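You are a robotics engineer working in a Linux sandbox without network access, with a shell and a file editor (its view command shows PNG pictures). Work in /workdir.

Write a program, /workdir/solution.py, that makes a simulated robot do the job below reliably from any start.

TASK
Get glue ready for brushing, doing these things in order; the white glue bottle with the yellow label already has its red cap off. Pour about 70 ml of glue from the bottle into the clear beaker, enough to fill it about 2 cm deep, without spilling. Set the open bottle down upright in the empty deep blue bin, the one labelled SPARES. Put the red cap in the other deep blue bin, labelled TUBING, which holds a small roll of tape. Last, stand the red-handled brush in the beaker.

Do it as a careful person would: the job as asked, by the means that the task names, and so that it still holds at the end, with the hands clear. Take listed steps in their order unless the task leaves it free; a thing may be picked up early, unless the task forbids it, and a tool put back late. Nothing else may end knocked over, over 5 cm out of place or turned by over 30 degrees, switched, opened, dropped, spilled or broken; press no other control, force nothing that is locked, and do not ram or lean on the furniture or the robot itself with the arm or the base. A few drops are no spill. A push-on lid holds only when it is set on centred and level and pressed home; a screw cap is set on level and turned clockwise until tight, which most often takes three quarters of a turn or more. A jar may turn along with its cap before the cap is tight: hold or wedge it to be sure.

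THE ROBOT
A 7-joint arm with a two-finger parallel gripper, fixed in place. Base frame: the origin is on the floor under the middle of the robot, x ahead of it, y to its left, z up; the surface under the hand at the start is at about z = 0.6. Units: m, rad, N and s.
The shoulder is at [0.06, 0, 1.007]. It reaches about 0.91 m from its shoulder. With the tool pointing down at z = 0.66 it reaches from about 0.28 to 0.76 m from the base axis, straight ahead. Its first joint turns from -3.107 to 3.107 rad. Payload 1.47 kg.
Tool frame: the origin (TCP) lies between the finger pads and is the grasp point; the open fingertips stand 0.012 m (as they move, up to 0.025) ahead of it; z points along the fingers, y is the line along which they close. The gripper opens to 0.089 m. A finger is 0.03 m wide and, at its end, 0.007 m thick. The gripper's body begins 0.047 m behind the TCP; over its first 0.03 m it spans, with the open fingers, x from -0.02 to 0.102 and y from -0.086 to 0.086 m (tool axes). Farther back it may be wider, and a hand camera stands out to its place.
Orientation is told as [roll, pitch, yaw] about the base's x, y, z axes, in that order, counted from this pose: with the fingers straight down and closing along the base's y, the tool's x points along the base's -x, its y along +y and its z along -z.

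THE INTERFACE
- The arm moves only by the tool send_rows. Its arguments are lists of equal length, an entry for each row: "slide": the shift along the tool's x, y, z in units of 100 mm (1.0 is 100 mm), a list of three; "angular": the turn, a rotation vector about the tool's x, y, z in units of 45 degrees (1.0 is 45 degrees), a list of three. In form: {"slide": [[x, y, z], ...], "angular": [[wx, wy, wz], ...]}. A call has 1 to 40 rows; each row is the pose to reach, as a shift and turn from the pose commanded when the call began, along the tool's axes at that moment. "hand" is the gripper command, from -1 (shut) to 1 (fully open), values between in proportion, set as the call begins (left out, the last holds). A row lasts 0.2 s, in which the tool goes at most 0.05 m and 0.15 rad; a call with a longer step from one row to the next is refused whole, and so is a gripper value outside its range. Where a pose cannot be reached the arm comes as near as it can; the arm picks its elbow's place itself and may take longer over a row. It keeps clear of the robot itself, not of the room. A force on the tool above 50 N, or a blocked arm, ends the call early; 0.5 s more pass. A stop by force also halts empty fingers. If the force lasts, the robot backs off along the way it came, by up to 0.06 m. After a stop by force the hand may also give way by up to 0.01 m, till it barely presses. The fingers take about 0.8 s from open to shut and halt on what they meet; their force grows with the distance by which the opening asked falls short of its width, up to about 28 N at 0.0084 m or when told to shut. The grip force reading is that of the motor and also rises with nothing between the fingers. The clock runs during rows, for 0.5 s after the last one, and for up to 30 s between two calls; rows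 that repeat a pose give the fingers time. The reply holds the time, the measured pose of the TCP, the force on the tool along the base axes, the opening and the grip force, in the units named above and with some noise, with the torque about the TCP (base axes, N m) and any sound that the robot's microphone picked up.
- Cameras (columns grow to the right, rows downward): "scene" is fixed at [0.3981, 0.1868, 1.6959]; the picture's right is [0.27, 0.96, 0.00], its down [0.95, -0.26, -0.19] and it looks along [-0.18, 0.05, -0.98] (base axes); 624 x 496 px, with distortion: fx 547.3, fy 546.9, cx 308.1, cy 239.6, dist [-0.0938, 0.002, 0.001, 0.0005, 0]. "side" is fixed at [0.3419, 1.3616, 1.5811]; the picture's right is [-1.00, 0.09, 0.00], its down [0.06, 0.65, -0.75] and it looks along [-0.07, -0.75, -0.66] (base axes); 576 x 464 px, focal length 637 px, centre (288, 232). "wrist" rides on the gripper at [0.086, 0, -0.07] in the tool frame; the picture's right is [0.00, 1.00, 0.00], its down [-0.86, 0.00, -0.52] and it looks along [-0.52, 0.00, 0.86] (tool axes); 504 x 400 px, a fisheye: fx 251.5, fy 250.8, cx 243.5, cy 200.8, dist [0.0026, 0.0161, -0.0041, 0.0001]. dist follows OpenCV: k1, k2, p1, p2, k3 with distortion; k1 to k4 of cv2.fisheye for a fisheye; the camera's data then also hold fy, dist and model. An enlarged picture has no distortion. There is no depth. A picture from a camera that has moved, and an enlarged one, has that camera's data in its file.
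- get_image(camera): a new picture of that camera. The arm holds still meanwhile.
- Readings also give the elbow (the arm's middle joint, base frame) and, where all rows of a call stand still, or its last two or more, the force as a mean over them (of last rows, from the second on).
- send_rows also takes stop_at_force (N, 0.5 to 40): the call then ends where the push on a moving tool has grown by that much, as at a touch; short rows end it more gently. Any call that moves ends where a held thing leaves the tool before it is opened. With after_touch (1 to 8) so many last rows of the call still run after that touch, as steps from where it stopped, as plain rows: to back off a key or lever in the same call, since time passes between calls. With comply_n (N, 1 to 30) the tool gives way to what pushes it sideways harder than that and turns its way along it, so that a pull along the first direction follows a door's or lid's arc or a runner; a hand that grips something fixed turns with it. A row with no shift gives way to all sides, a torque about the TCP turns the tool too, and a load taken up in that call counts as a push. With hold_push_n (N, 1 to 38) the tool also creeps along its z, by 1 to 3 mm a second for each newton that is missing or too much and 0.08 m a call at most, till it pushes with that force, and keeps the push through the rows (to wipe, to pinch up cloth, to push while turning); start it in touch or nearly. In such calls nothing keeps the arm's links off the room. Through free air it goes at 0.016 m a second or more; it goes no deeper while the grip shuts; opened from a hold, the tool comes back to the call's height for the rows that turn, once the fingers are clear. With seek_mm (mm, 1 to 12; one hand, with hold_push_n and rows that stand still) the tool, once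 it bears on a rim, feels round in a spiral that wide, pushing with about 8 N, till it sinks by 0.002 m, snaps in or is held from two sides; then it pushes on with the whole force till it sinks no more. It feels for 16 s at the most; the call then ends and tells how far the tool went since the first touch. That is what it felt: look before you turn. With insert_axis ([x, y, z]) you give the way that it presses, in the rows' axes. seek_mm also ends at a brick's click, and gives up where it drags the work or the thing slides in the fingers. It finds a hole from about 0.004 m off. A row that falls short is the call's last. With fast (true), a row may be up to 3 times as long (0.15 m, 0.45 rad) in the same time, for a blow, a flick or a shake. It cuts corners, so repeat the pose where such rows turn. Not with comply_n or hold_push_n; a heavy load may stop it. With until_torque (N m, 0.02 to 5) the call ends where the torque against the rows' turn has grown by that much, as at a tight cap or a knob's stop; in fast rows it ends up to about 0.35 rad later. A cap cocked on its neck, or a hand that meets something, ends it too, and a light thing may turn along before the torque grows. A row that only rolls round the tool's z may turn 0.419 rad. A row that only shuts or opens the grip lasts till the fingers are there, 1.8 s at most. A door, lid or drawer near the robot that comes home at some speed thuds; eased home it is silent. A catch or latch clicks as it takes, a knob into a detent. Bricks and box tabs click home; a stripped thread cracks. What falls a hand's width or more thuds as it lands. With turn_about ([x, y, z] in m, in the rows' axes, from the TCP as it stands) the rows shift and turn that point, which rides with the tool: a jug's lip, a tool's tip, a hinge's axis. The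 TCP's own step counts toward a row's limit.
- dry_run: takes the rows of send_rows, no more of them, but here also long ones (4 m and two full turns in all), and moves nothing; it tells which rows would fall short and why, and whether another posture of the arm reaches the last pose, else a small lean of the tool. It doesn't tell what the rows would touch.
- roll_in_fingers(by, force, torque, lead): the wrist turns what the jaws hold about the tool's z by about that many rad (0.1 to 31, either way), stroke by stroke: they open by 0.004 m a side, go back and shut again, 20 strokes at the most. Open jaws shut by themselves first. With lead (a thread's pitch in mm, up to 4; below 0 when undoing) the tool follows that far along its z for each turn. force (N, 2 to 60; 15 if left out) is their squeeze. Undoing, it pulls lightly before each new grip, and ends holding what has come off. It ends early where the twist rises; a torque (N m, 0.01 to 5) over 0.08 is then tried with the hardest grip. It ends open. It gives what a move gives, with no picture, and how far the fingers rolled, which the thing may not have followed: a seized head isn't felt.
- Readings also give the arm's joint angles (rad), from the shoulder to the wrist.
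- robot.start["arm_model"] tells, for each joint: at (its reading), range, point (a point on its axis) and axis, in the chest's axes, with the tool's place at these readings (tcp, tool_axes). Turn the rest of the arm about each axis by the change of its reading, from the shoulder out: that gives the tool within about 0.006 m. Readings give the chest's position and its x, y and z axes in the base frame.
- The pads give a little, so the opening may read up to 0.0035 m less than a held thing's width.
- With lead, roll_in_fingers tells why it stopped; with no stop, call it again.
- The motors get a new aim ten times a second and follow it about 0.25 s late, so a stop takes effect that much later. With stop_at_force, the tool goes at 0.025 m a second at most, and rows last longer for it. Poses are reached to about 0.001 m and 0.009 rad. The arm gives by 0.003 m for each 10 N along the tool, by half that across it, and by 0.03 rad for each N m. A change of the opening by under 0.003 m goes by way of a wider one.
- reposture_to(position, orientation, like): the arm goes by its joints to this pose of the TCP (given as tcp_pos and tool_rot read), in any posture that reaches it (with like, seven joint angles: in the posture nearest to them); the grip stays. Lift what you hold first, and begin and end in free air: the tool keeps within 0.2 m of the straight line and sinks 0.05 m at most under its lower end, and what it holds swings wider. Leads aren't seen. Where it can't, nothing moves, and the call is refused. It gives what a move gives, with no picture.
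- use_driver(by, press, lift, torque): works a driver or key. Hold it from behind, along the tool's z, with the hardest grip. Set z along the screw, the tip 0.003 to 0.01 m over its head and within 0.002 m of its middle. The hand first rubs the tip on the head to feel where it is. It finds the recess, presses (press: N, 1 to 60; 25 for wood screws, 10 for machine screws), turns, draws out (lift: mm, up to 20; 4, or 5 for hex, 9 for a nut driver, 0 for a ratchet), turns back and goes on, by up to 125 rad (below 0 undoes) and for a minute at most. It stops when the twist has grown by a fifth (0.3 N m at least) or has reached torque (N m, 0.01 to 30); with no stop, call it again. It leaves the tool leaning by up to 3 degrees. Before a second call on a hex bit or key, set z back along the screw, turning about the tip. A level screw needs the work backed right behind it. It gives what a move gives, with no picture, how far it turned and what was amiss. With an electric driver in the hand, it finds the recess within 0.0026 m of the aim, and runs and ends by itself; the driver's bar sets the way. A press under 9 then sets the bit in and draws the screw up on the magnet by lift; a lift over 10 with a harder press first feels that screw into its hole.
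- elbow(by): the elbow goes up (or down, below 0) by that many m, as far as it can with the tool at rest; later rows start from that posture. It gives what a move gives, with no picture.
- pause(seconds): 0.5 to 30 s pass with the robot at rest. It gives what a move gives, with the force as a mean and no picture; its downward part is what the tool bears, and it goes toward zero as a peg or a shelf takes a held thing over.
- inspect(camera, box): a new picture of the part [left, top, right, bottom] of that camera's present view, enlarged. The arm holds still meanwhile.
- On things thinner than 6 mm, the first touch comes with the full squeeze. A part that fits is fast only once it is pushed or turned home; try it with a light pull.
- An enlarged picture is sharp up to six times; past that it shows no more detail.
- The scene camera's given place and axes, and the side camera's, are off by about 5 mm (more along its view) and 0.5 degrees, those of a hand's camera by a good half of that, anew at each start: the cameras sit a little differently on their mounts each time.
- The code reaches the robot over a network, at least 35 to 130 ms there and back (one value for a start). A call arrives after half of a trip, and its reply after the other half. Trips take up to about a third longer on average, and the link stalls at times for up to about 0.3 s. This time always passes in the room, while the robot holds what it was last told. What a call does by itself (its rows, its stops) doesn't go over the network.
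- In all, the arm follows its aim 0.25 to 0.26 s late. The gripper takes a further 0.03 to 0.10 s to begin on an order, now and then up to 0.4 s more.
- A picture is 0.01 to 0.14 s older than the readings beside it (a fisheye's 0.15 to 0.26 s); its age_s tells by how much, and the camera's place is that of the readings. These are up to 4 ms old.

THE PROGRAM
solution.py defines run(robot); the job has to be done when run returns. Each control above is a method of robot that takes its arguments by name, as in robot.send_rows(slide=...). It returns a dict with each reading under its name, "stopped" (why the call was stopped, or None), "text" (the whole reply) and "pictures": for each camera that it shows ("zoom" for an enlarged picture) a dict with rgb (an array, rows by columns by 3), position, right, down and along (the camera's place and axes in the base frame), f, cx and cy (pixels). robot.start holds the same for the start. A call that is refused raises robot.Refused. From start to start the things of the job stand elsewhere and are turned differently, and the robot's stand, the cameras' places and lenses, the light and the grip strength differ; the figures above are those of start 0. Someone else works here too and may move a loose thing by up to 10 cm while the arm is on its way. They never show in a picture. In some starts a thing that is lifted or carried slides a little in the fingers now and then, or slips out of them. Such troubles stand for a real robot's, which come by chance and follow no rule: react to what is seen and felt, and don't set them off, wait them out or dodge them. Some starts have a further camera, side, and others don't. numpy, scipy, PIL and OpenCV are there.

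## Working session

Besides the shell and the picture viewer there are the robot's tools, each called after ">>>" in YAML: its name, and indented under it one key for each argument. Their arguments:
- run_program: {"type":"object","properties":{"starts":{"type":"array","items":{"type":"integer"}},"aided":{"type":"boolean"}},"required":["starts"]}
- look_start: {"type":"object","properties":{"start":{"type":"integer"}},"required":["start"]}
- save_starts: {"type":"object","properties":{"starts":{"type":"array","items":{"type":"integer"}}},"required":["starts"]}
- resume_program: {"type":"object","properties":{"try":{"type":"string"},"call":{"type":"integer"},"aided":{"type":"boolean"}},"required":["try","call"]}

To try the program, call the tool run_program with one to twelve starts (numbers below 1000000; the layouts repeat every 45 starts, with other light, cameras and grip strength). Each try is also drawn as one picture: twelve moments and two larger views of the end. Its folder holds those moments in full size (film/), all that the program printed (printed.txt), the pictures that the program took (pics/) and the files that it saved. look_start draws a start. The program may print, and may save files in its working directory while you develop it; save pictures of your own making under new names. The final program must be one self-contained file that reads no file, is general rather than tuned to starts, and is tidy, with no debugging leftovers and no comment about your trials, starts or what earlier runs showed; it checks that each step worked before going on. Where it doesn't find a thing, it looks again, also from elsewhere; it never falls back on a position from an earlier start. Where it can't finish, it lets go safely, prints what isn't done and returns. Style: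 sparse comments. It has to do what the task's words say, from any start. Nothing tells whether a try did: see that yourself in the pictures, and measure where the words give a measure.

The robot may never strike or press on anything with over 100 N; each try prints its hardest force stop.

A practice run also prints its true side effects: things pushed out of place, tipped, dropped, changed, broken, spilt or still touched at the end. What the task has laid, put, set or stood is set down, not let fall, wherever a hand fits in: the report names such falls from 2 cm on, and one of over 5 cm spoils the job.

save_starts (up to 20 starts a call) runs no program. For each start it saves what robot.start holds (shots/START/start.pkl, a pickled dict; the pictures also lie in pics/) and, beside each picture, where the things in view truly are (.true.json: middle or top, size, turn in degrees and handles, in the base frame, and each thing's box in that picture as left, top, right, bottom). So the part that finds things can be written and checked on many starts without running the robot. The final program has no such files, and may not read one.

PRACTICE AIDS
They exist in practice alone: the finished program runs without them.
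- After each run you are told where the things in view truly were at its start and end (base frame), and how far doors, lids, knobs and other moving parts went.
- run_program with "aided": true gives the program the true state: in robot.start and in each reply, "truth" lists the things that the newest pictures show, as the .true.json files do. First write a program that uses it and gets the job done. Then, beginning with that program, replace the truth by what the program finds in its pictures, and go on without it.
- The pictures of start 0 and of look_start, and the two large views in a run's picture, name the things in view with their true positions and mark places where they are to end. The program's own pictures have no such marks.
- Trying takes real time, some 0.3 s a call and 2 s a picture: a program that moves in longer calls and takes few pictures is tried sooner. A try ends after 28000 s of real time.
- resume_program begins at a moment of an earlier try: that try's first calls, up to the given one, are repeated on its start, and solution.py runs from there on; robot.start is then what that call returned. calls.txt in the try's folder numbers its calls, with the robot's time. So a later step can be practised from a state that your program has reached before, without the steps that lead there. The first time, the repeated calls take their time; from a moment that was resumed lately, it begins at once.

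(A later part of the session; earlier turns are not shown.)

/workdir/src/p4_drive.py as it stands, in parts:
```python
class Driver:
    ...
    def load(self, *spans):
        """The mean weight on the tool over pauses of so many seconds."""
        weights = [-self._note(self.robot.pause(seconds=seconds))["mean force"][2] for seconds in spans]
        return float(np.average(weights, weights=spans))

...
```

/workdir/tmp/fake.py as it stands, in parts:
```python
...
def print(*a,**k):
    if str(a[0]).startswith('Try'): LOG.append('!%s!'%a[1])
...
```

>>> run_program:
  starts: [3,42,2,9,26,13,21,18,11,30,35,7]
  aided: true

```text
start 3: the program crashed; ended at 132 s after 42 calls; force stops 0; side effects: glue bottle tipped; glue bottle is still touched; picture: runs/008_start3/film.png
truly, at the start (base frame, m): glue bottle middle [0.379, 0.192, 0.666], turned -152.0 degrees; lab beaker middle [0.567, 0.641, 0.647], turned 5.0 degrees; shelf bin top [0.221, 0.643, 0.604], turned 50.0 degrees; glue bottle cap middle [0.332, 0.233, 0.608], turned -135.0 degrees; shelf bin top [0.132, 0.486, 0.604], turned -135.0 degrees; glue brush middle [0.625, 0.44, 0.606], turned 29.0 degrees
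truly, at the end (base frame, m): glue bottle middle [0.642, 0.645, 0.81], turned -82.0 degrees; lab beaker middle [0.567, 0.641, 0.647], turned 5.0 degrees; shelf bin top [0.221, 0.643, 0.604], turned 50.0 degrees; glue bottle cap middle [0.332, 0.233, 0.608], turned -135.0 degrees; shelf bin top [0.132, 0.486, 0.604], turned -135.0 degrees; glue brush middle [0.625, 0.44, 0.606], turned 29.0 degrees; spanner middle [0.423, 0.762, 0.608], turned -47.0 degrees; blue parts bin middle [0.411, 0.772, 0.637], turned -124.0 degrees; spares bin middle [0.221, 0.643, 0.662], turned 50.0 degrees
took bottle 18.0;   held 9 bottle off [ 3.   3.9 -6.6] tilt 37 39.8 gap 0.0507
  held 10 bottle off [ 5.6  3.7 -4.2] tilt 57 60.2 gap 0.0507
  held 11 bottle off [ 6.   2.6 -2.9] tilt 69 72.2 gap 0.0507
  held 12 bottle off [ 6.1  3.  -1.7] tilt 79 81.7 gap 0.0507
82.0:6   held 13 bottle off [ 6.4  3.3 -1.9] tilt 83 86.0 gap 0.0507
86.0:-4   held 14 bottle off [ 6.4  3.8 -0.7] tilt 87 89.9 gap 0.0507
90.0:26 REFUSED pause the controller broke the call off; the robot may have moved
Traceback (most recent call last):
  File "solution.py", line 1222, in run
    try: Job(Spy(robot)).do()
         ~~~~~~~~~~~~~~~~~~^^
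  File "solution.py", line 1126, in do
    self.attempt(step)
    ~~~~~~~~~~~~^^^^^^
  File "solution.py", line 1117, in attempt
    return step()
  File "solution.py", line 1058, in pour
    poured = (self.full_weight - self.driver.load(14 if poured > 15 else 8)) / NEWTON_PER_ML
                                 ~~~~~~~~~~~~~~~~^^^^^^^^^^^^^^^^^^^^^^^^^^
  File "solution.py", line 883, in load
    weights = [-self._note(self.robot.pause(seconds=seconds))["mean force"][2] for seconds in spans]
                           ~~~~~~~~~~~~~~~~^^^^^^^^^^^^^^^^^
  File "solution.py", line 1212, in call
    try: o = getattr(s.r, name)(**k)
             ~~~~~~~~~~~~~~~~~~^^^^^
Refused: the controller broke the call off; the robot may have moved

start 42: the program crashed; ended at 117 s after 37 calls; force stops 0; side effects: glue bottle tipped; glue bottle is still touched; picture: runs/008_start42/film.png
truly, at the start (base frame, m): glue bottle middle [0.356, 0.31, 0.666], turned 153.0 degrees; lab beaker middle [0.684, 0.448, 0.647], turned -54.0 degrees; shelf bin top [0.253, 0.648, 0.604], turned 46.0 degrees; glue bottle cap middle [0.392, 0.222, 0.608], turned -135.0 degrees; shelf bin top [0.191, 0.474, 0.604], turned -135.0 degrees; glue brush middle [0.486, 0.426, 0.606], turned -76.0 degrees; tubing bin middle [0.191, 0.474, 0.662], turned -135.0 degrees; insulating tape middle [0.148, 0.516, 0.613], turned -135.0 degrees; maroon dust sheet middle [-0.109, 0.599, 0.67]; spares bin middle [0.253, 0.648, 0.662], turned 46.0 degrees
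truly, at the end (base frame, m): glue bottle middle [0.751, 0.43, 0.733], turned 77.0 degrees; lab beaker middle [0.684, 0.448, 0.647], turned -54.0 degrees; shelf bin top [0.253, 0.648, 0.604], turned 46.0 degrees; glue bottle cap middle [0.392, 0.222, 0.608], turned -135.0 degrees; shelf bin top [0.191, 0.474, 0.604], turned -135.0 degrees; glue brush middle [0.486, 0.426, 0.606], turned -76.0 degrees; spanner middle [0.482, 0.751, 0.608], turned -47.0 degrees; blue parts bin middle [0.469, 0.76, 0.637], turned -125.0 degrees
took bottle 18.0; 82.0:-2 86.0:28 REFUSED pause the controller broke the call off; the robot may have moved
Traceback (most recent call last):
  File "solution.py", line 1222, in run
    try: Job(Spy(robot)).do()
         ~~~~~~~~~~~~~~~~~~^^
  File "solution.py", line 1126, in do
    self.attempt(step)
    ~~~~~~~~~~~~^^^^^^
  File "solution.py", line 1117, in attempt
    return step()
  File "solution.py", line 1058, in pour
    poured = (self.full_weight - self.driver.load(14 if poured > 15 else 8)) / NEWTON_PER_ML
                                 ~~~~~~~~~~~~~~~~^^^^^^^^^^^^^^^^^^^^^^^^^^
  File "solution.py", line 883, in load
    weights = [-self._note(self.robot.pause(seconds=seconds))["mean force"][2] for seconds in spans]
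                           ~~~~~~~~~~~~~~~~^^^^^^^^^^^^^^^^^
  File "solution.py", line 1212, in call
    try: o = getattr(s.r, name)(**k)
             ~~~~~~~~~~~~~~~~~~^^^^^
Refused: the controller broke the call off; the robot may have moved

start 2: the program crashed; ended at 352 s after 148 calls; force stops 0; side effects: none; picture: runs/008_start2/film.png
truly, at the start (base frame, m): glue bottle middle [0.487, 0.22, 0.666], turned -74.0 degrees; lab beaker middle [0.455, 0.535, 0.647], turned 169.0 degrees; shelf bin top [0.222, 0.566, 0.604], turned -135.0 degrees; glue bottle cap middle [0.302, 0.193, 0.608], turned -135.0 degrees; shelf bin top [0.102, 0.445, 0.604], turned -135.0 degrees; glue brush middle [0.625, 0.44, 0.606], turned -85.0 degrees
truly, at the end (base frame, m): glue bottle middle [0.215, 0.588, 0.67], turned -148.0 degrees; lab beaker middle [0.455, 0.535, 0.647], turned 169.0 degrees; shelf bin top [0.222, 0.566, 0.604], turned -135.0 degrees; glue bottle cap middle [0.093, 0.402, 0.612], turned -20.0 degrees; shelf bin top [0.102, 0.445, 0.604], turned -135.0 degrees; glue brush middle [0.626, 0.441, 0.606], turned -84.0 degrees; spanner middle [0.393, 0.722, 0.608], turned -47.0 degrees; blue parts bin middle [0.38, 0.731, 0.637], turned -124.0 degrees; spares bin middle [0.222, 0.566, 0.662], turned -135.0 degrees
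took bottle 18.0; 82.0:5 86.0:12 90.0:42 92.0:56 93.0:67 full 1.640 poured 73.3
took cap 15.0; Trying again: the fingers missed the brush
Trying again: the fingers missed the brush
Trying again: the fingers missed the brush
Trying again: the fingers missed the brush
Trying again: the fingers missed the brush
Traceback (most recent call last):
  File "solution.py", line 1222, in run
    try: Job(Spy(robot)).do()
         ~~~~~~~~~~~~~~~~~~^^
  File "solution.py", line 1126, in do
    self.attempt(step)
    ~~~~~~~~~~~~^^^^^^
  File "solution.py", line 1121, in attempt
    raise Failure(reason)
<run_path>.Failure: the fingers missed the brush

start 9: the program ran to its end; ended at 353 s after 151 calls; force stops 0; side effects: none; picture: runs/008_start9/film.png
truly, at the start (base frame, m): glue bottle middle [0.23, 0.256, 0.666], turned 39.0 degrees; lab beaker middle [0.345, 0.371, 0.647], turned 16.0 degrees; shelf bin top [0.194, 0.573, 0.604], turned -132.0 degrees; glue bottle cap middle [0.265, 0.166, 0.608], turned -135.0 degrees; shelf bin top [0.065, 0.419, 0.604], turned -135.0 degrees; glue brush middle [0.553, 0.539, 0.606], turned -54.0 degrees; tubing bin middle [0.065, 0.419, 0.662], turned -135.0 degrees; insulating tape middle [0.023, 0.461, 0.613], turned -135.0 degrees; spares bin middle [0.194, 0.573, 0.662], turned -132.0 degrees
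truly, at the end (base frame, m): glue bottle middle [0.179, 0.586, 0.67], turned -93.0 degrees; lab beaker middle [0.345, 0.371, 0.647], turned 16.0 degrees; shelf bin top [0.194, 0.573, 0.604], turned -132.0 degrees; glue bottle cap middle [0.058, 0.377, 0.612], turned -40.0 degrees; shelf bin top [0.065, 0.419, 0.604], turned -135.0 degrees; glue brush middle [0.332, 0.38, 0.678], turned -32.0 degrees; spares bin middle [0.194, 0.573, 0.662], turned -132.0 degrees; tubing bin middle [0.065, 0.419, 0.662], turned -135.0 degrees; spanner middle [0.356, 0.695, 0.608], turned -47.0 degrees; blue parts bin middle [0.344, 0.704, 0.637], turned -124.0 degrees; insulating tape middle [0.023, 0.461, 0.613], turned -135.0 degrees
took bottle 32.0; 82.0:-1 86.0:10 90.0:41 92.1:56 93.1:66 full 1.620 poured 73.3
took cap 15.0; took brush 45.0;   held 33 brush off [-6.9 -3.2  0.2] tilt 3 0.1 gap 0.0224
  held 34 brush off [2.9 7.6 0.4] tilt 3 0.2 gap 0.0224
  held 35 brush off [ 3.4  7.4 -0. ] tilt 3 0.1 gap 0.0224
took brush 24.0;

start 26: the program crashed; ended at 355 s after 151 calls; force stops 0; side effects: none; picture: runs/008_start26/film.png
truly, at the start (base frame, m): glue bottle middle [0.352, 0.45, 0.666], turned 15.0 degrees; lab beaker middle [0.633, 0.434, 0.647], turned 40.0 degrees; shelf bin top [0.179, 0.615, 0.604], turned -134.0 degrees; glue bottle cap middle [0.337, 0.168, 0.608], turned -135.0 degrees; shelf bin top [0.136, 0.419, 0.604], turned -135.0 degrees; glue brush middle [0.589, 0.537, 0.606], turned -133.0 degrees; tubing bin middle [0.136, 0.419, 0.662], turned -135.0 degrees; insulating tape middle [0.094, 0.462, 0.613], turned -135.0 degrees; spares bin middle [0.179, 0.615, 0.662], turned -134.0 degrees
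truly, at the end (base frame, m): glue bottle middle [0.171, 0.636, 0.67], turned -88.0 degrees; lab beaker middle [0.633, 0.434, 0.647], turned 40.0 degrees; shelf bin top [0.179, 0.615, 0.604], turned -134.0 degrees; glue bottle cap middle [0.137, 0.385, 0.612], turned -40.0 degrees; shelf bin top [0.136, 0.419, 0.604], turned -135.0 degrees; glue brush middle [0.537, 0.607, 0.606], turned -99.0 degrees; spanner middle [0.428, 0.697, 0.608], turned -47.0 degrees; blue parts bin middle [0.416, 0.706, 0.637], turned -124.0 degrees; spares bin middle [0.179, 0.615, 0.662], turned -134.0 degrees; tubing bin middle [0.136, 0.419, 0.662], turned -135.0 degrees
took bottle 18.0; 82.0:0 86.0:29 88.9:44 90.8:49 92.4:68 full 1.650 poured 71.3
took cap 0.0; MOVED brush [ 0.589       0.537      -2.32128791] [ 0.548       0.591      -2.42600766] look 32
Trying again: the brush has moved
Trying again: the fingers missed the brush
MOVED brush [ 0.548       0.591      -2.42600766] [ 0.541       0.599      -2.05948852] look 36
Trying again: the fingers missed the brush
Trying again: the fingers missed the brush
Trying again: the fingers missed the brush
Traceback (most recent call last):
  File "solution.py", line 1222, in run
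    try: Job(Spy(robot)).do()
         ~~~~~~~~~~~~~~~~~~^^
  File "solution.py", line 1126, in do
    self.attempt(step)
    ~~~~~~~~~~~~^^^^^^
  File "solution.py", line 1121, in attempt
    raise Failure(reason)
<run_path>.Failure: the fingers missed the brush

start 13: the program crashed; ended at 292 s after 98 calls; force stops 0; side effects: none; picture: runs/008_start13/film.png
truly, at the start (base frame, m): glue bottle middle [0.3, 0.282, 0.666], turned -62.0 degrees; lab beaker middle [0.47, 0.404, 0.647], turned -166.0 degrees; shelf bin top [0.307, 0.64, 0.604], turned 46.0 degrees; glue bottle cap middle [0.389, 0.177, 0.608], turned -135.0 degrees; shelf bin top [0.189, 0.429, 0.604], turned -135.0 degrees; glue brush middle [0.652, 0.57, 0.606], turned -157.0 degrees
truly, at the end (base frame, m): glue bottle middle [0.327, 0.63, 0.67], turned -159.0 degrees; lab beaker middle [0.47, 0.404, 0.647], turned -166.0 degrees; shelf bin top [0.307, 0.64, 0.604], turned 46.0 degrees; glue bottle cap middle [0.204, 0.455, 0.612], turned 132.0 degrees; shelf bin top [0.189, 0.429, 0.604], turned -135.0 degrees; glue brush middle [0.652, 0.57, 0.606], turned -157.0 degrees; tubing bin middle [0.189, 0.429, 0.662], turned -135.0 degrees; insulating tape middle [0.146, 0.472, 0.613], turned -135.0 degrees; spares bin middle [0.307, 0.64, 0.662], turned 46.0 degrees; maroon dust sheet middle [-0.109, 0.599, 0.67]; blue parts bin middle [0.467, 0.715, 0.637], turned -124.0 degrees; spanner middle [0.48, 0.706, 0.608], turned -47.0 degrees
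took bottle 32.0; 82.0:12 86.0:22   held 14 bottle off [ 0.5  0.  -2.3] tilt 84 89.3 gap 0.0508
89.4:30   held 15 bottle off [ 0.9 -0.8 -2.1] tilt 88 92.5 gap 0.0508
92.3:34   held 16 bottle off [ 0.6 -0.1 -2.8] tilt 90 94.7 gap 0.0508
94.9:58   held 17 bottle off [ 0.3 -0.1 -2. ] tilt 91 96.0 gap 0.0508
95.7:61   held 18 bottle off [ 0.8  0.3 -1.9] tilt 91 96.4 gap 0.0508
96.5:69 full 1.690 poured 67.3
  held 19 bottle off [-1.3  0.9 -1.5] tilt 35 39.9 gap 0.0508
  held 20 bottle off [ 0.9  1.3 -0.5] tilt 5 0.1 gap 0.0508
  held 21 bottle off [ 1.5  0.8 -3. ] tilt 5 0.1 gap 0.0508
took cap 0.0;   held 28 cap off [ -1.2   1.  -20.1] tilt 4 0.3 gap 0.0287
   send_rows 282.5 stopped in row 2: the held thing left the tool; the commanded pose is now the measured one [0.7, 0.3, -0.2] None
let go cap False [0.2237 0.4283 0.7753]
Trying again: the cap slipped out of the fingers
MOVED cap [0.2237471  0.4282746  0.78359265] [0.204      0.455      2.30383461] look 29
Trying again: there is no safe way to the cap
Trying again: there is no safe way to the cap
Trying again: there is no safe way to the cap
Trying again: there is no safe way to the cap
Traceback (most recent call last):
  File "solution.py", line 1222, in run
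    try: Job(Spy(robot)).do()
         ~~~~~~~~~~~~~~~~~~^^
  File "solution.py", line 1126, in do
    self.attempt(step)
    ~~~~~~~~~~~~^^^^^^
  File "solution.py", line 1121, in attempt
    raise Failure(reason)
<run_path>.Failure: there is no safe way to the cap

start 21: the program crashed; ended at 440 s after 191 calls; force stops 0; side effects: none; picture: runs/008_start21/film.png
truly, at the start (base frame, m): glue bottle middle [0.412, 0.197, 0.666], turned 66.0 degrees; lab beaker middle [0.478, 0.303, 0.647], turned -178.0 degrees; shelf bin top [0.245, 0.484, 0.604], turned 38.0 degrees; glue bottle cap middle [0.322, 0.102, 0.608], turned -135.0 degrees; shelf bin top [0.122, 0.354, 0.604], turned -135.0 degrees; glue brush middle [0.607, 0.429, 0.606], turned 58.0 degrees
truly, at the end (base frame, m): glue bottle middle [0.258, 0.469, 0.67], turned 6.0 degrees; lab beaker middle [0.478, 0.303, 0.647], turned -178.0 degrees; shelf bin top [0.245, 0.484, 0.604], turned 38.0 degrees; glue bottle cap middle [0.097, 0.326, 0.612], turned 132.0 degrees; shelf bin top [0.122, 0.354, 0.604], turned -135.0 degrees; glue brush middle [0.255, 0.205, 0.606], turned 53.0 degrees; tubing bin middle [0.122, 0.354, 0.662], turned -135.0 degrees; insulating tape middle [0.08, 0.397, 0.613], turned -135.0 degrees; spares bin middle [0.245, 0.484, 0.662], turned 38.0 degrees; spanner middle [0.413, 0.631, 0.608], turned -47.0 degrees; blue parts bin middle [0.401, 0.64, 0.637], turned -124.0 degrees
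took bottle 32.0; 82.0:6 86.0:20 89.6:45 91.4:50 92.9:71 full 1.660 poured 69.3
took cap 15.0;   held 27 cap off [ 1.3 -0.1 -2.5] tilt 2 0.0 gap 0.0287
took brush 0.0; took brush 16.0;    send_rows 342.0 stopped in row 8: the held thing left the tool; the commanded pose is now the measured one [-0.1, 0.0, -0.5] None
let go brush False [0.3678 0.2875 0.7755]
Trying again: the brush slipped out of the fingers
MOVED brush [0.36776285 0.28751673 1.30699691] [0.356      0.254      0.95993109] look 39
took brush 16.0;    send_rows 363.2 stopped in row 8: the held thing left the tool; the commanded pose is now the measured one [1.2, 0.5, -0.2] None
let go brush False [0.3575 0.2541 0.7655]
Trying again: the brush slipped out of the fingers
MOVED brush [0.35753955 0.25405474 0.95902882] [0.352      0.246      0.99483767] look 43
MOVED brush [0.352      0.246      0.99483767] [0.258      0.222      1.09955743] look 46
Trying again: the brush has moved
took brush 30.0;    send_rows 421.5 stopped in row 8: the held thing left the tool; the commanded pose is now the measured one [-0.7, 0.6, 1.2] None
let go brush False [0.2569 0.2217 0.753 ]
Trying again: the brush slipped out of the fingers
MOVED brush [0.25694402 0.22174817 1.10206688] [0.257      0.205      0.90757121] look 50
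Trying again: the arm stopped: stopped in row 16: the force on the tool changed by as much as was asked; the commanded pose now lies on the row's line, as far along as the tool got
Traceback (most recent call last):
  File "solution.py", line 1222, in run
    try: Job(Spy(robot)).do()
         ~~~~~~~~~~~~~~~~~~^^
  File "solution.py", line 1126, in do
    self.attempt(step)
    ~~~~~~~~~~~~^^^^^^
  File "solution.py", line 1121, in attempt
    raise Failure(reason)
<run_path>.Failure: the arm stopped: stopped in row 16: the force on the tool changed by as much as was asked; the commanded pose now lies on the row's line, as far along as the tool got

start 18: the program crashed; ended at 129 s after 39 calls; force stops 0; side effects: glue bottle tipped; glue bottle is still touched; picture: runs/008_start18/film.png
truly, at the start (base frame, m): glue bottle middle [0.332, 0.038, 0.666], turned 88.0 degrees; lab beaker middle [0.448, -0.135, 0.647], turned 164.0 degrees; shelf bin top [0.507, 0.299, 0.604], turned 180.0 degrees; glue bottle cap middle [0.3, -0.021, 0.608], turned 180.0 degrees; shelf bin top [0.337, 0.299, 0.604], turned 180.0 degrees; glue brush middle [0.608, 0.116, 0.606], turned 174.0 degrees
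truly, at the end (base frame, m): glue bottle middle [0.448, -0.066, 0.733], turned 178.0 degrees; lab beaker middle [0.448, -0.135, 0.647], turned 164.0 degrees; shelf bin top [0.507, 0.299, 0.604], turned 180.0 degrees; glue bottle cap middle [0.3, -0.021, 0.608], turned 180.0 degrees; shelf bin top [0.337, 0.299, 0.604], turned 180.0 degrees; glue brush middle [0.608, 0.116, 0.606], turned 174.0 degrees; spares bin middle [0.507, 0.299, 0.662], turned 180.0 degrees; tubing bin middle [0.337, 0.299, 0.662], turned 180.0 degrees
took bottle 32.0; 82.0:12 86.0:26 REFUSED pause the controller broke the call off; the robot may have moved
Traceback (most recent call last):
  File "solution.py", line 1222, in run
    try: Job(Spy(robot)).do()
         ~~~~~~~~~~~~~~~~~~^^
  File "solution.py", line 1126, in do
    self.attempt(step)
    ~~~~~~~~~~~~^^^^^^
  File "solution.py", line 1117, in attempt
    return step()
  File "solution.py", line 1058, in pour
    poured = (self.full_weight - self.driver.load(14 if poured > 15 else 8)) / NEWTON_PER_ML
                                 ~~~~~~~~~~~~~~~~^^^^^^^^^^^^^^^^^^^^^^^^^^
  File "solution.py", line 883, in load
    weights = [-self._note(self.robot.pause(seconds=seconds))["mean force"][2] for seconds in spans]
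                           ~~~~~~~~~~~~~~~~^^^^^^^^^^^^^^^^^
  File "solution.py", line 1212, in call
    try: o = getattr(s.r, name)(**k)
             ~~~~~~~~~~~~~~~~~~^^^^^
Refused: the controller broke the call off; the robot may have moved

start 11: the program ran to its end; ended at 310 s after 127 calls; force stops 0; side effects: none; picture: runs/008_start11/film.png
truly, at the start (base frame, m): glue bottle middle [0.426, 0.188, 0.666], turned -111.0 degrees; lab beaker middle [0.234, 0.323, 0.647], turned 56.0 degrees; shelf bin top [0.254, 0.582, 0.604], turned 62.0 degrees; glue bottle cap middle [0.305, 0.19, 0.608], turned -135.0 degrees; shelf bin top [0.105, 0.443, 0.604], turned -135.0 degrees; glue brush middle [0.58, 0.426, 0.606], turned -14.0 degrees; tubing bin middle [0.105, 0.443, 0.662], turned -135.0 degrees; insulating tape middle [0.062, 0.485, 0.613], turned -135.0 degrees; maroon dust sheet middle [-0.145, 0.564, 0.67]; spares bin middle [0.254, 0.582, 0.662], turned 62.0 degrees
truly, at the end (base frame, m): glue bottle middle [0.29, 0.565, 0.67], turned -162.0 degrees; lab beaker middle [0.234, 0.323, 0.647], turned 56.0 degrees; shelf bin top [0.254, 0.582, 0.604], turned 62.0 degrees; glue bottle cap middle [0.096, 0.4, 0.612], turned -68.0 degrees; shelf bin top [0.105, 0.443, 0.604], turned -135.0 degrees; glue brush middle [0.223, 0.336, 0.678], turned -40.0 degrees; tubing bin middle [0.105, 0.443, 0.662], turned -135.0 degrees; insulating tape middle [0.062, 0.485, 0.613], turned -135.0 degrees; spares bin middle [0.254, 0.582, 0.662], turned 62.0 degrees
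took bottle 33.0; 82.0:13 86.0:29 88.9:36 91.4:59 92.2:65 full 1.660 poured 71.3
took cap 15.0; REFUSED reposture_to it found no way there; nothing moved
REFUSED reposture_to it found no way there; nothing moved
REFUSED reposture_to it found no way there; nothing moved
took brush 24.0; REFUSED reposture_to it found no way there; nothing moved
  held 34 brush off [-6.1  4.6 -2.8] tilt 83 76.0 gap 0.0233
  held 35 brush off [-6.1  5.4 -2.8] tilt 83 76.0 gap 0.0233
  held 36 brush off [-5.9  5.2 -3. ] tilt 83 76.1 gap 0.0233

start 30: the program crashed; ended at 124 s after 37 calls; force stops 0; side effects: glue bottle tipped; glue bottle is still touched; picture: runs/008_start30/film.png
truly, at the start (base frame, m): glue bottle middle [0.291, 0.303, 0.666], turned 160.0 degrees; lab beaker middle [0.661, 0.384, 0.647], turned 17.0 degrees; shelf bin top [0.224, 0.564, 0.604], turned -135.0 degrees; glue bottle cap middle [0.304, 0.191, 0.608], turned -135.0 degrees; shelf bin top [0.104, 0.443, 0.604], turned -135.0 degrees; glue brush middle [0.5, 0.524, 0.606], turned -36.0 degrees
truly, at the end (base frame, m): glue bottle middle [0.712, 0.334, 0.733], turned 46.0 degrees; lab beaker middle [0.661, 0.384, 0.647], turned 17.0 degrees; shelf bin top [0.224, 0.564, 0.604], turned -135.0 degrees; glue bottle cap middle [0.304, 0.191, 0.608], turned -135.0 degrees; shelf bin top [0.104, 0.443, 0.604], turned -135.0 degrees; glue brush middle [0.5, 0.524, 0.606], turned -36.0 degrees
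took bottle 18.0;   held 8 bottle off [-0.7  0.1 -3. ] tilt 0 0.1 gap 0.0511
  held 9 bottle off [ 0.6 -1.5 -3.3] tilt 40 40.0 gap 0.0511
  held 10 bottle off [ 1.8 -1.5 -2.5] tilt 60 60.1 gap 0.0511
82.0:1 86.0:26 REFUSED pause the controller broke the call off; the robot may have moved
Traceback (most recent call last):
  File "solution.py", line 1222, in run
    try: Job(Spy(robot)).do()
         ~~~~~~~~~~~~~~~~~~^^
  File "solution.py", line 1126, in do
    self.attempt(step)
    ~~~~~~~~~~~~^^^^^^
  File "solution.py", line 1117, in attempt
    return step()
  File "solution.py", line 1058, in pour
    poured = (self.full_weight - self.driver.load(14 if poured > 15 else 8)) / NEWTON_PER_ML
                                 ~~~~~~~~~~~~~~~~^^^^^^^^^^^^^^^^^^^^^^^^^^
  File "solution.py", line 883, in load
    weights = [-self._note(self.robot.pause(seconds=seconds))["mean force"][2] for seconds in spans]
                           ~~~~~~~~~~~~~~~~^^^^^^^^^^^^^^^^^
  File "solution.py", line 1212, in call
    try: o = getattr(s.r, name)(**k)
             ~~~~~~~~~~~~~~~~~~^^^^^
Refused: the controller broke the call off; the robot may have moved

start 35: the program crashed; ended at 333 s after 146 calls; force stops 0; side effects: none; picture: runs/008_start35/film.png
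truly, at the start (base frame, m): glue bottle middle [0.325, 0.212, 0.666], turned -28.0 degrees; lab beaker middle [0.416, 0.367, 0.647], turned -66.0 degrees; shelf bin top [0.293, 0.495, 0.604], turned -135.0 degrees; glue bottle cap middle [0.373, 0.122, 0.608], turned -135.0 degrees; shelf bin top [0.172, 0.375, 0.604], turned -135.0 degrees; glue brush middle [0.643, 0.516, 0.606], turned -81.0 degrees; spares bin middle [0.293, 0.495, 0.662], turned -135.0 degrees; tubing bin middle [0.172, 0.375, 0.662], turned -135.0 degrees; insulating tape middle [0.13, 0.417, 0.613], turned -135.0 degrees
truly, at the end (base frame, m): glue bottle middle [0.279, 0.509, 0.67], turned 38.0 degrees; lab beaker middle [0.416, 0.367, 0.647], turned -66.0 degrees; shelf bin top [0.293, 0.495, 0.604], turned -135.0 degrees; glue bottle cap middle [0.163, 0.333, 0.612], turned 70.0 degrees; shelf bin top [0.172, 0.375, 0.604], turned -135.0 degrees; glue brush middle [0.651, 0.52, 0.606], turned -97.0 degrees; spanner middle [0.463, 0.652, 0.608], turned -47.0 degrees; blue parts bin middle [0.45, 0.661, 0.637], turned -124.0 degrees; spares bin middle [0.293, 0.495, 0.662], turned -135.0 degrees
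took bottle 32.0; 82.0:-4 86.0:15 89.9:45 91.8:67 full 1.660 poured 61.4
took cap 0.0; Trying again: the fingers missed the brush
Trying again: the fingers missed the brush
Trying again: the fingers missed the brush
Trying again: the fingers missed the brush
Trying again: the fingers missed the brush
Traceback (most recent call last):
  File "solution.py", line 1222, in run
    try: Job(Spy(robot)).do()
         ~~~~~~~~~~~~~~~~~~^^
  File "solution.py", line 1126, in do
    self.attempt(step)
    ~~~~~~~~~~~~^^^^^^
  File "solution.py", line 1121, in attempt
    raise Failure(reason)
<run_path>.Failure: the fingers missed the brush

start 7: the program ran to its end; ended at 317 s after 131 calls; force stops 0; side effects: none; picture: runs/008_start7/film.png
truly, at the start (base frame, m): glue bottle middle [0.333, -0.114, 0.666], turned -166.0 degrees; lab beaker middle [0.518, 0.063, 0.647], turned 58.0 degrees; shelf bin top [0.529, 0.309, 0.604], turned -170.0 degrees; glue bottle cap middle [0.3, -0.029, 0.608], turned 180.0 degrees; shelf bin top [0.337, 0.291, 0.604], turned 180.0 degrees; glue brush middle [0.689, -0.035, 0.606], turned 10.0 degrees; tubing bin middle [0.337, 0.291, 0.662], turned 180.0 degrees
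truly, at the end (base frame, m): glue bottle middle [0.529, 0.309, 0.67], turned 143.0 degrees; lab beaker middle [0.518, 0.064, 0.647], turned 58.0 degrees; shelf bin top [0.529, 0.309, 0.604], turned -170.0 degrees; glue bottle cap middle [0.301, 0.266, 0.612], turned 100.0 degrees; shelf bin top [0.337, 0.291, 0.604], turned 180.0 degrees; glue brush middle [0.524, 0.081, 0.678], turned -110.0 degrees; spares bin middle [0.529, 0.309, 0.662], turned -170.0 degrees; tubing bin middle [0.337, 0.291, 0.662], turned 180.0 degrees; spanner middle [0.738, 0.281, 0.608], turned -92.0 degrees; blue parts bin middle [0.736, 0.296, 0.637], turned -169.0 degrees; insulating tape middle [0.337, 0.351, 0.613], turned 180.0 degrees
took bottle 32.0; 82.0:3 86.0:15 89.9:28 93.0:60 93.8:76 full 1.630 poured 69.3
took cap 15.0; took brush 24.0;
```

```bash
cd /workdir; ls runs/008_start3 runs/008_start3/film; tail -5 runs/008_start3/calls.txt; cat > tmp/tl.py <<'E'
import sys,pickle,numpy as np
for r in sys.argv[1:]:
    try: L=pickle.load(open(f'/workdir/runs/{r}/log.pkl','rb'))
    except Exception as e: print(r,e);continue
    C=[l for l in L if l['kind']=='call'];t0=C[0]['real']
    print(r,len(C),'start',round(t0)%100000,'real %.0f'%(C[-1]['real']-t0))
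    d=[(C[i]['real']-C[i-1]['real'],C[i]['name'],C[i]['args'].get('seconds'),i) for i in range(1,len(C))]
    print('   ',[(round(a),b[:5],c,i) for a,b,c,i in sorted(d)[::-1][:7]])
    print('   ',{n:round(sum(a for a,b,c,i in d if b==n)) for n in set(x[1] for x in d)})
E
python3 tmp/tl.py 007_start0 $(cd runs; ls -d 008*)
```

```text
runs/008_start3:
calls.txt
film
film.png
log.pkl
pics
printed.txt
solution.py

runs/008_start3/film:
00_0s.png
01_5s.png
02_7s.png
03_17s.png
04_27s.png
05_62s.png
06_71s.png
07_78s.png
08_87s.png
09_114s.png
10_132s.png
11_132s.png
37 105.7 s pause
38 114.3 s pause
39 114.4 s get_image
40 115.7 s send_rows
41 119.3 s pauseTraceback (most recent call last):
  File "/workdir/tmp/tl.py", line 5, in <module>
    C=[l for l in L if l['kind']=='call'];t0=C[0]['real']
                                             ~~~~^^^^^^^^
KeyError: 'real'
```

```bash
cd /workdir && python3 tmp/tl.py $(cd runs; ls -d 008*); cat runs/008_start3/calls.txt | tail -22
```

```text
008_start11 123 start 78799 real 3050
    [(462, 'pause', 14, 37), (389, 'pause', 8, 33), (323, 'pause', 8, 29), (239, 'pause', 14, 41), (176, 'pause', 3, 36), (166, 'pause', 14, 45), (149, 'pause', 3, 28)]
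    {'get_image': 122, 'send_rows': 488, 'reposture_to': 173, 'pause': 2267}
008_start13 98 start 78749 real 3206
    [(358, 'pause', 8, 31), (327, 'pause', 14, 39), (292, 'pause', 8, 27), (279, 'pause', 14, 35), (214, 'pause', 14, 43), (151, 'pause', 14, 47), (129, 'pause', 3, 30)]
    {'get_image': 101, 'send_rows': 501, 'reposture_to': 116, 'pause': 2489}
008_start18 38 start 78785 real 1589
    [(368, 'pause', 8, 34), (326, 'pause', 8, 30), (163, 'pause', 3, 37), (146, 'pause', 3, 29), (137, 'pause', 3, 33), (53, 'send_', None, 36), (52, 'send_', None, 24)]
    {'get_image': 48, 'send_rows': 283, 'reposture_to': 77, 'pause': 1182}
008_start2 148 start 78804 real 3081
    [(361, 'pause', 8, 33), (335, 'pause', 8, 29), (300, 'pause', 8, 37), (260, 'pause', 14, 41), (174, 'pause', 14, 45), (158, 'pause', 3, 28), (152, 'pause', 3, 36)]
    {'get_image': 126, 'send_rows': 583, 'reposture_to': 168, 'pause': 2205}
008_start21 191 start 78784 real 3163
    [(457, 'pause', 14, 36), (381, 'pause', 8, 32), (280, 'pause', 8, 28), (264, 'pause', 14, 40), (171, 'pause', 14, 44), (146, 'pause', 3, 35), (134, 'pause', 3, 31)]
    {'get_image': 150, 'send_rows': 594, 'reposture_to': 213, 'pause': 2206}
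008_start26 151 start 78784 real 3035
    [(477, 'pause', 14, 34), (375, 'pause', 8, 30), (338, 'pause', 8, 26), (254, 'pause', 14, 38), (181, 'pause', 14, 42), (149, 'pause', 3, 33), (133, 'pause', 3, 29)]
    {'get_image': 132, 'send_rows': 505, 'reposture_to': 127, 'pause': 2271}
008_start3 41 start 78804 real 1402
    [(394, 'pause', 8, 37), (176, 'pause', 8, 29), (164, 'pause', 3, 36), (147, 'pause', 3, 40), (68, 'send_', None, 39), (63, 'pause', 3, 28), (48, 'send_', None, 23)]
    {'get_image': 60, 'send_rows': 265, 'reposture_to': 66, 'pause': 1011}
008_start30 36 start 78804 real 1545
    [(385, 'pause', 8, 32), (315, 'pause', 8, 28), (165, 'pause', 3, 35), (141, 'pause', 3, 31), (139, 'pause', 3, 27), (45, 'send_', None, 34), (41, 'pause', 30, 17)]
    {'get_image': 55, 'send_rows': 239, 'reposture_to': 64, 'pause': 1187}
008_start35 146 start 78747 real 2867
    [(413, 'pause', 14, 40), (380, 'pause', 8, 32), (341, 'pause', 8, 36), (330, 'pause', 8, 28), (155, 'pause', 3, 35), (137, 'pause', 3, 31), (122, 'pause', 3, 27)]
    {'get_image': 121, 'send_rows': 549, 'reposture_to': 113, 'pause': 2084}
008_start42 36 start 78747 real 1493
    [(386, 'pause', 8, 32), (336, 'pause', 8, 28), (145, 'pause', 3, 35), (141, 'pause', 3, 31), (115, 'pause', 3, 27), (54, 'send_', None, 34), (52, 'send_', None, 30)]
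    {'get_image': 44, 'send_rows': 248, 'reposture_to': 37, 'pause': 1163}
008_start7 131 start 78748 real 3253
    [(374, 'pause', 8, 41), (360, 'pause', 14, 49), (319, 'pause', 8, 45), (303, 'pause', 8, 37), (206, 'pause', 14, 53), (165, 'pause', 3, 44), (140, 'pause', 3, 40)]
    {'get_image': 108, 'send_rows': 555, 'reposture_to': 228, 'pause': 2363}
008_start9 151 start 78784 real 3259
    [(384, 'pause', 14, 41), (364, 'pause', 8, 33), (312, 'pause', 8, 37), (295, 'pause', 8, 29), (227, 'pause', 14, 45), (159, 'pause', 3, 36), (133, 'pause', 3, 32)]
    {'get_image': 127, 'send_rows': 586, 'reposture_to': 203, 'pause': 2343}
20 64.2 s reposture_to
21 65.6 s reposture_to
22 67.0 s reposture_to
23 67.2 s get_image
24 70.6 s send_rows
25 70.7 s get_image
26 72.8 s send_rows
27 72.9 s get_image
28 74.8 s send_rows
29 78.4 s pause
30 87.1 s pause
31 87.2 s get_image
32 88.5 s send_rows
33 92.1 s pause
34 100.7 s pause
35 100.8 s get_image
36 102.1 s send_rows
37 105.7 s pause
38 114.3 s pause
39 114.4 s get_image
40 115.7 s send_rows
41 119.3 s pause
```

```bash
cd /workdir && cat > tmp/calls.py <<'E'
import sys,pickle,numpy as np
np.set_printoptions(precision=3,suppress=True,linewidth=220)
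L=pickle.load(open(f'/workdir/runs/{sys.argv[1]}/log.pkl','rb'));a,b=int(sys.argv[2]),int(sys.argv[3]);n=0;k=-1
name=sys.argv[4] if len(sys.argv)>4 else None
for l in L:
    if l['kind']=='look':
        k+=1
        if a<=n<=b and name: print('      look',k,l['camera'],[(t['centre'],t['yaw'],t.get('tilt')) for t in l['truth'] if t['name']==name])
    if l['kind']!='call': continue
    n+=1
    if a<=n<=b and l['name']!='get_image':
        r=l['reply'];A=l['args']
        print(n,l['name'][:6],len(A.get('slide',[])),A.get('hand',''),A.get('stop_at_force',''),'t',r.get('time'),r.get('tcp_pos'),'gap',r.get('finger_gap'),'g',r.get('gripper_force'),'F',r.get('mean force',r.get('force')),(r.get('stopped') or '')[:50],r.get('sound',''))
E
python3 tmp/calls.py 008_start21 105 191 'glue brush'
```

```text
105 send_r 2   t 287.4 [0.5753, 0.3791, 0.6872] gap 0.0599 g 0.1 F [-0.4, 0.2, 0.3]  
106 send_r 17  8 t 291.4 [0.5757, 0.3801, 0.6274] gap 0.0599 g 0.0 F [0.0, 0.5, 1.0]  
      look 32 wrist [([0.607, 0.429, 0.606], 58.0, 0)]
108 send_r 3 -1.0  t 293.2 [0.5756, 0.3801, 0.6275] gap 0.0232 g 27.4 F [-0.09, -0.13, 0.01]  
109 send_r 8   t 295.4 [0.5741, 0.3809, 0.8016] gap 0.0232 g 27.7 F [1.4, -0.1, -0.2]  
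      look 33 wrist [([0.606, 0.429, 0.78], 57.0, 2)]
111 repost 0   t 299.4 [0.4754, 0.3205, 0.8154] gap 0.0232 g 27.6 F [-0.1, 0.1, 0.6]  
112 repost 0   t 300.8 [0.3539, 0.2337, 0.8017] gap 0.0232 g 28.0 F [0.5, -0.2, 1.0]  
      look 34 wrist [([0.369, 0.289, 0.78], 74.0, 2)]
114 send_r 2   t 302.0 [0.3535, 0.2337, 0.8015] gap 0.0232 g 27.8 F [0.6, -0.7, -0.7]  
115 send_r 34  4 t 309.4 [0.3545, 0.2326, 0.6396] gap 0.0232 g 27.8 F [-1.1, -0.7, -0.2]  
116 send_r 29  3 t 313.1 [0.3542, 0.2341, 0.6269] gap 0.0232 g 28.1 F [-0.1, 0.1, -0.1] stopped in row 16: the force on the tool changed b 
      look 35 wrist [([0.369, 0.29, 0.606], 74.0, 2)]
118 send_r 3 0.35440180586907455  t 315.0 [0.3547, 0.2334, 0.627] gap 0.0607 g 0.1 F [0.12, -0.18, -0.02]  
119 send_r 8   t 317.2 [0.3548, 0.2345, 0.7948] gap 0.0607 g 0.1 F [0.0, 0.2, 0.0]  
120 send_r 3 0.35440180586907455  t 319.7 [0.3549, 0.2346, 0.7946] gap 0.0607 g 0.1 F [-0.08, 0.13, 0.02]  
121 repost 0   t 321.8 [0.4272, 0.2574, 0.8183] gap 0.0607 g 0.1 F [0.3, -0.5, -0.2]  
122 repost 0   t 323.1 [0.4526, 0.2977, 0.8397] gap 0.0607 g 0.0 F [0.6, 0.5, 0.1]  
123 repost 0   t 324.7 [0.4334, 0.3235, 0.8415] gap 0.0607 g 0.1 F [0.8, 0.1, 0.1]  
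124 repost 0   t 326.1 [0.3888, 0.303, 0.8214] gap 0.0607 g 0.1 F [0.1, 0.9, -1.1]  
125 repost 0   t 327.5 [0.3541, 0.226, 0.7989] gap 0.0607 g 0.1 F [0.2, -0.5, -0.7]  
      look 36 wrist [([0.369, 0.29, 0.606], 75.0, 0)]
127 send_r 6  8 t 332.8 [0.3516, 0.2257, 0.6903] gap 0.0607 g 0.1 F [0.2, 0.5, 0.1]  
      look 37 wrist [([0.369, 0.29, 0.606], 75.0, 0)]
129 send_r 2   t 334.0 [0.3523, 0.2278, 0.6886] gap 0.0607 g 0.0 F [0.5, 0.6, 0.4]  
130 send_r 16  8 t 337.8 [0.3516, 0.2289, 0.6317] gap 0.0607 g 0.1 F [0.1, -0.2, -0.5]  
      look 38 wrist [([0.369, 0.29, 0.606], 75.0, 0)]
132 send_r 3 -1.0  t 339.7 [0.3515, 0.2289, 0.6316] gap 0.0232 g 27.6 F [-0.13, -0.11, -0.09]  
133 send_r 8   t 342.0 [0.3501, 0.2263, 0.8068] gap 0.0003 g 22.4 F [-0.1, 0.0, -0.5] stopped in row 8: the held thing left the tool; th 
134 send_r 3 0.35440180586907455  t 344.9 [0.3504, 0.2265, 0.8067] gap 0.06 g 0.1 F [0.0, -0.13, -0.03]  
135 repost 0   t 346.5 [0.3511, 0.2249, 0.7989] gap 0.06 g 0.0 F [-0.8, 0.0, -0.2]  
      look 39 wrist [([0.356, 0.254, 0.606], 55.0, 0)]
137 repost 0   t 348.7 [0.3187, 0.2008, 0.799] gap 0.06 g 0.1 F [-0.8, -0.4, 0.4]  
      look 40 wrist [([0.356, 0.254, 0.606], 55.0, 0)]
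139 send_r 6  8 t 354.0 [0.3175, 0.2024, 0.6893] gap 0.06 g 0.1 F [0.1, -0.7, -0.4]  
      look 41 wrist [([0.356, 0.254, 0.606], 55.0, 0)]
141 send_r 2   t 355.3 [0.3182, 0.2006, 0.6895] gap 0.06 g 0.0 F [-0.7, 0.1, 0.3]  
142 send_r 16  8 t 359.1 [0.3195, 0.2002, 0.6298] gap 0.06 g 0.0 F [-0.3, -0.5, -0.1]  
      look 42 wrist [([0.356, 0.254, 0.606], 55.0, 0)]
144 send_r 3 -1.0  t 361.1 [0.3195, 0.2002, 0.6299] gap 0.023 g 27.8 F [-0.14, 0.06, 0.04]  
145 send_r 8   t 363.2 [0.321, 0.2001, 0.7951] gap 0.0 g 22.5 F [1.2, 0.5, -0.2] stopped in row 8: the held thing left the tool; th 
146 send_r 3 0.35440180586907455  t 366.4 [0.32, 0.2, 0.7944] gap 0.0601 g 0.1 F [0.08, -0.21, 0.05]  
147 repost 0   t 367.9 [0.3198, 0.201, 0.7989] gap 0.0601 g 0.1 F [0.2, 1.4, -0.5]  
148 repost 0   t 369.2 [0.3164, 0.2033, 0.7941] gap 0.0601 g 0.0 F [0.0, 0.3, 0.2]  
149 repost 0   t 370.4 [0.3227, 0.2033, 0.7975] gap 0.0601 g 0.2 F [0.2, 0.3, 0.3]  
      look 43 wrist [([0.352, 0.246, 0.606], 57.0, 0)]
151 repost 0   t 372.5 [0.3147, 0.1994, 0.7932] gap 0.0601 g 0.1 F [-0.6, 0.4, 0.2]  
152 repost 0   t 373.7 [0.3169, 0.1916, 0.7985] gap 0.0601 g 0.0 F [-0.7, 0.4, 0.4]  
      look 44 wrist [([0.352, 0.246, 0.606], 57.0, 0)]
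154 send_r 6  8 t 379.0 [0.3158, 0.1935, 0.69] gap 0.0601 g 0.1 F [0.3, 0.3, -0.9]  
      look 45 wrist [([0.352, 0.246, 0.606], 57.0, 0)]
156 send_r 2   t 380.1 [0.3161, 0.1902, 0.6902] gap 0.0601 g 0.0 F [-0.5, -0.2, 0.2]  
157 send_r 17  8 t 384.2 [0.3184, 0.1907, 0.6299] gap 0.0601 g 0.0 F [-0.2, 0.0, -0.1]  
      look 46 wrist [([0.258, 0.222, 0.606], 63.0, 0)]
159 send_r 8   t 386.6 [0.3169, 0.1918, 0.7981] gap 0.0601 g 0.0 F [-0.1, 0.2, 0.6]  
160 send_r 3 0.35440180586907455  t 389.1 [0.3173, 0.1915, 0.7979] gap 0.0601 g 0.0 F [-0.08, 0.01, 0.0]  
161 repost 0   t 390.6 [0.2762, 0.293, 0.8685] gap 0.0601 g 0.2 F [0.2, 0.3, 0.8]  
162 repost 0   t 392.0 [0.1973, 0.3636, 0.9466] gap 0.0601 g 0.1 F [-0.7, 0.3, -0.2]  
163 repost 0   t 393.8 [0.1052, 0.4337, 0.9789] gap 0.0601 g 0.1 F [-0.2, -0.5, -0.1]  
164 repost 0   t 395.3 [0.0804, 0.5167, 1.0599] gap 0.0601 g 0.1 F [0.2, 1.1, -0.1]  
165 repost 0   t 396.8 [0.1414, 0.581, 1.1496] gap 0.0601 g 0.1 F [0.8, 0.2, 0.6]  
166 repost 0   t 398.3 [0.2705, 0.5983, 1.2063] gap 0.0601 g 0.0 F [1.0, -0.1, 0.9]  
167 repost 0   t 399.8 [0.4223, 0.5539, 1.2011] gap 0.0601 g 0.1 F [-0.3, 0.2, -0.6]  
168 repost 0   t 401.4 [0.5395, 0.4539, 1.13] gap 0.0601 g 0.1 F [0.2, -0.3, 0.1]  
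169 repost 0   t 402.9 [0.5774, 0.3272, 1.0151] gap 0.0601 g 0.0 F [0.3, 0.0, -0.8]  
170 repost 0   t 404.3 [0.5199, 0.2163, 0.898] gap 0.0601 g 0.0 F [0.9, 0.7, -0.4]  
171 repost 0   t 405.8 [0.3883, 0.1585, 0.8175] gap 0.0601 g 0.1 F [0.1, 1.1, -0.6]  
172 repost 0   t 407.2 [0.2354, 0.1742, 0.8001] gap 0.0601 g 0.0 F [-0.1, 0.2, -0.6]  
      look 47 wrist [([0.258, 0.222, 0.606], 63.0, 0)]
174 send_r 6  8 t 412.5 [0.2367, 0.1767, 0.6918] gap 0.0601 g 0.0 F [0.0, 0.1, -0.6]  
      look 48 wrist [([0.258, 0.222, 0.606], 63.0, 0)]
176 send_r 2   t 413.7 [0.2357, 0.1739, 0.6911] gap 0.0601 g 0.1 F [-0.5, -0.4, -0.5]  
177 send_r 17  8 t 417.7 [0.2351, 0.1746, 0.6308] gap 0.0601 g 0.2 F [-0.2, -0.1, -0.4]  
      look 49 wrist [([0.258, 0.222, 0.606], 63.0, 0)]
179 send_r 3 -1.0  t 419.4 [0.2354, 0.1738, 0.6309] gap 0.0231 g 27.8 F [-0.25, 0.09, 0.59]  
180 send_r 8   t 421.5 [0.2342, 0.1734, 0.7836] gap 0.0002 g 17.6 F [-0.7, 0.6, 1.2] stopped in row 8: the held thing left the tool; th 
181 send_r 2   t 422.5 [0.2337, 0.1733, 0.8016] gap 0.0002 g 17.9 F [-0.2, -0.5, -1.0]  
182 send_r 3 0.35440180586907455  t 425.5 [0.2338, 0.1732, 0.8014] gap 0.0598 g 0.0 F [0.01, 0.2, 0.04]  
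183 repost 0   t 426.5 [0.2342, 0.1745, 0.8003] gap 0.0598 g 0.1 F [-0.2, 0.8, 0.0]  
      look 50 wrist [([0.257, 0.205, 0.606], 52.0, 0)]
185 repost 0   t 428.1 [0.252, 0.2001, 0.7938] gap 0.0598 g 0.1 F [-1.2, 0.4, 0.2]  
186 repost 0   t 429.2 [0.2735, 0.2259, 0.7954] gap 0.0598 g 0.1 F [-0.8, -0.3, -0.3]  
      look 51 wrist [([0.257, 0.205, 0.606], 52.0, 0)]
188 send_r 6  8 t 434.5 [0.2737, 0.2261, 0.6889] gap 0.0598 g 0.1 F [0.1, 0.6, 0.4]  
      look 52 wrist [([0.257, 0.205, 0.606], 52.0, 0)]
190 send_r 2   t 435.7 [0.2739, 0.2264, 0.6855] gap 0.0598 g 0.0 F [0.4, 0.0, -0.1]  
191 send_r 16  8 t 439.6 [0.2738, 0.2273, 0.6283] gap 0.0598 g 0.1 F [0.5, 0.4, 0.6] stopped in row 16: the force on the tool changed b 
```

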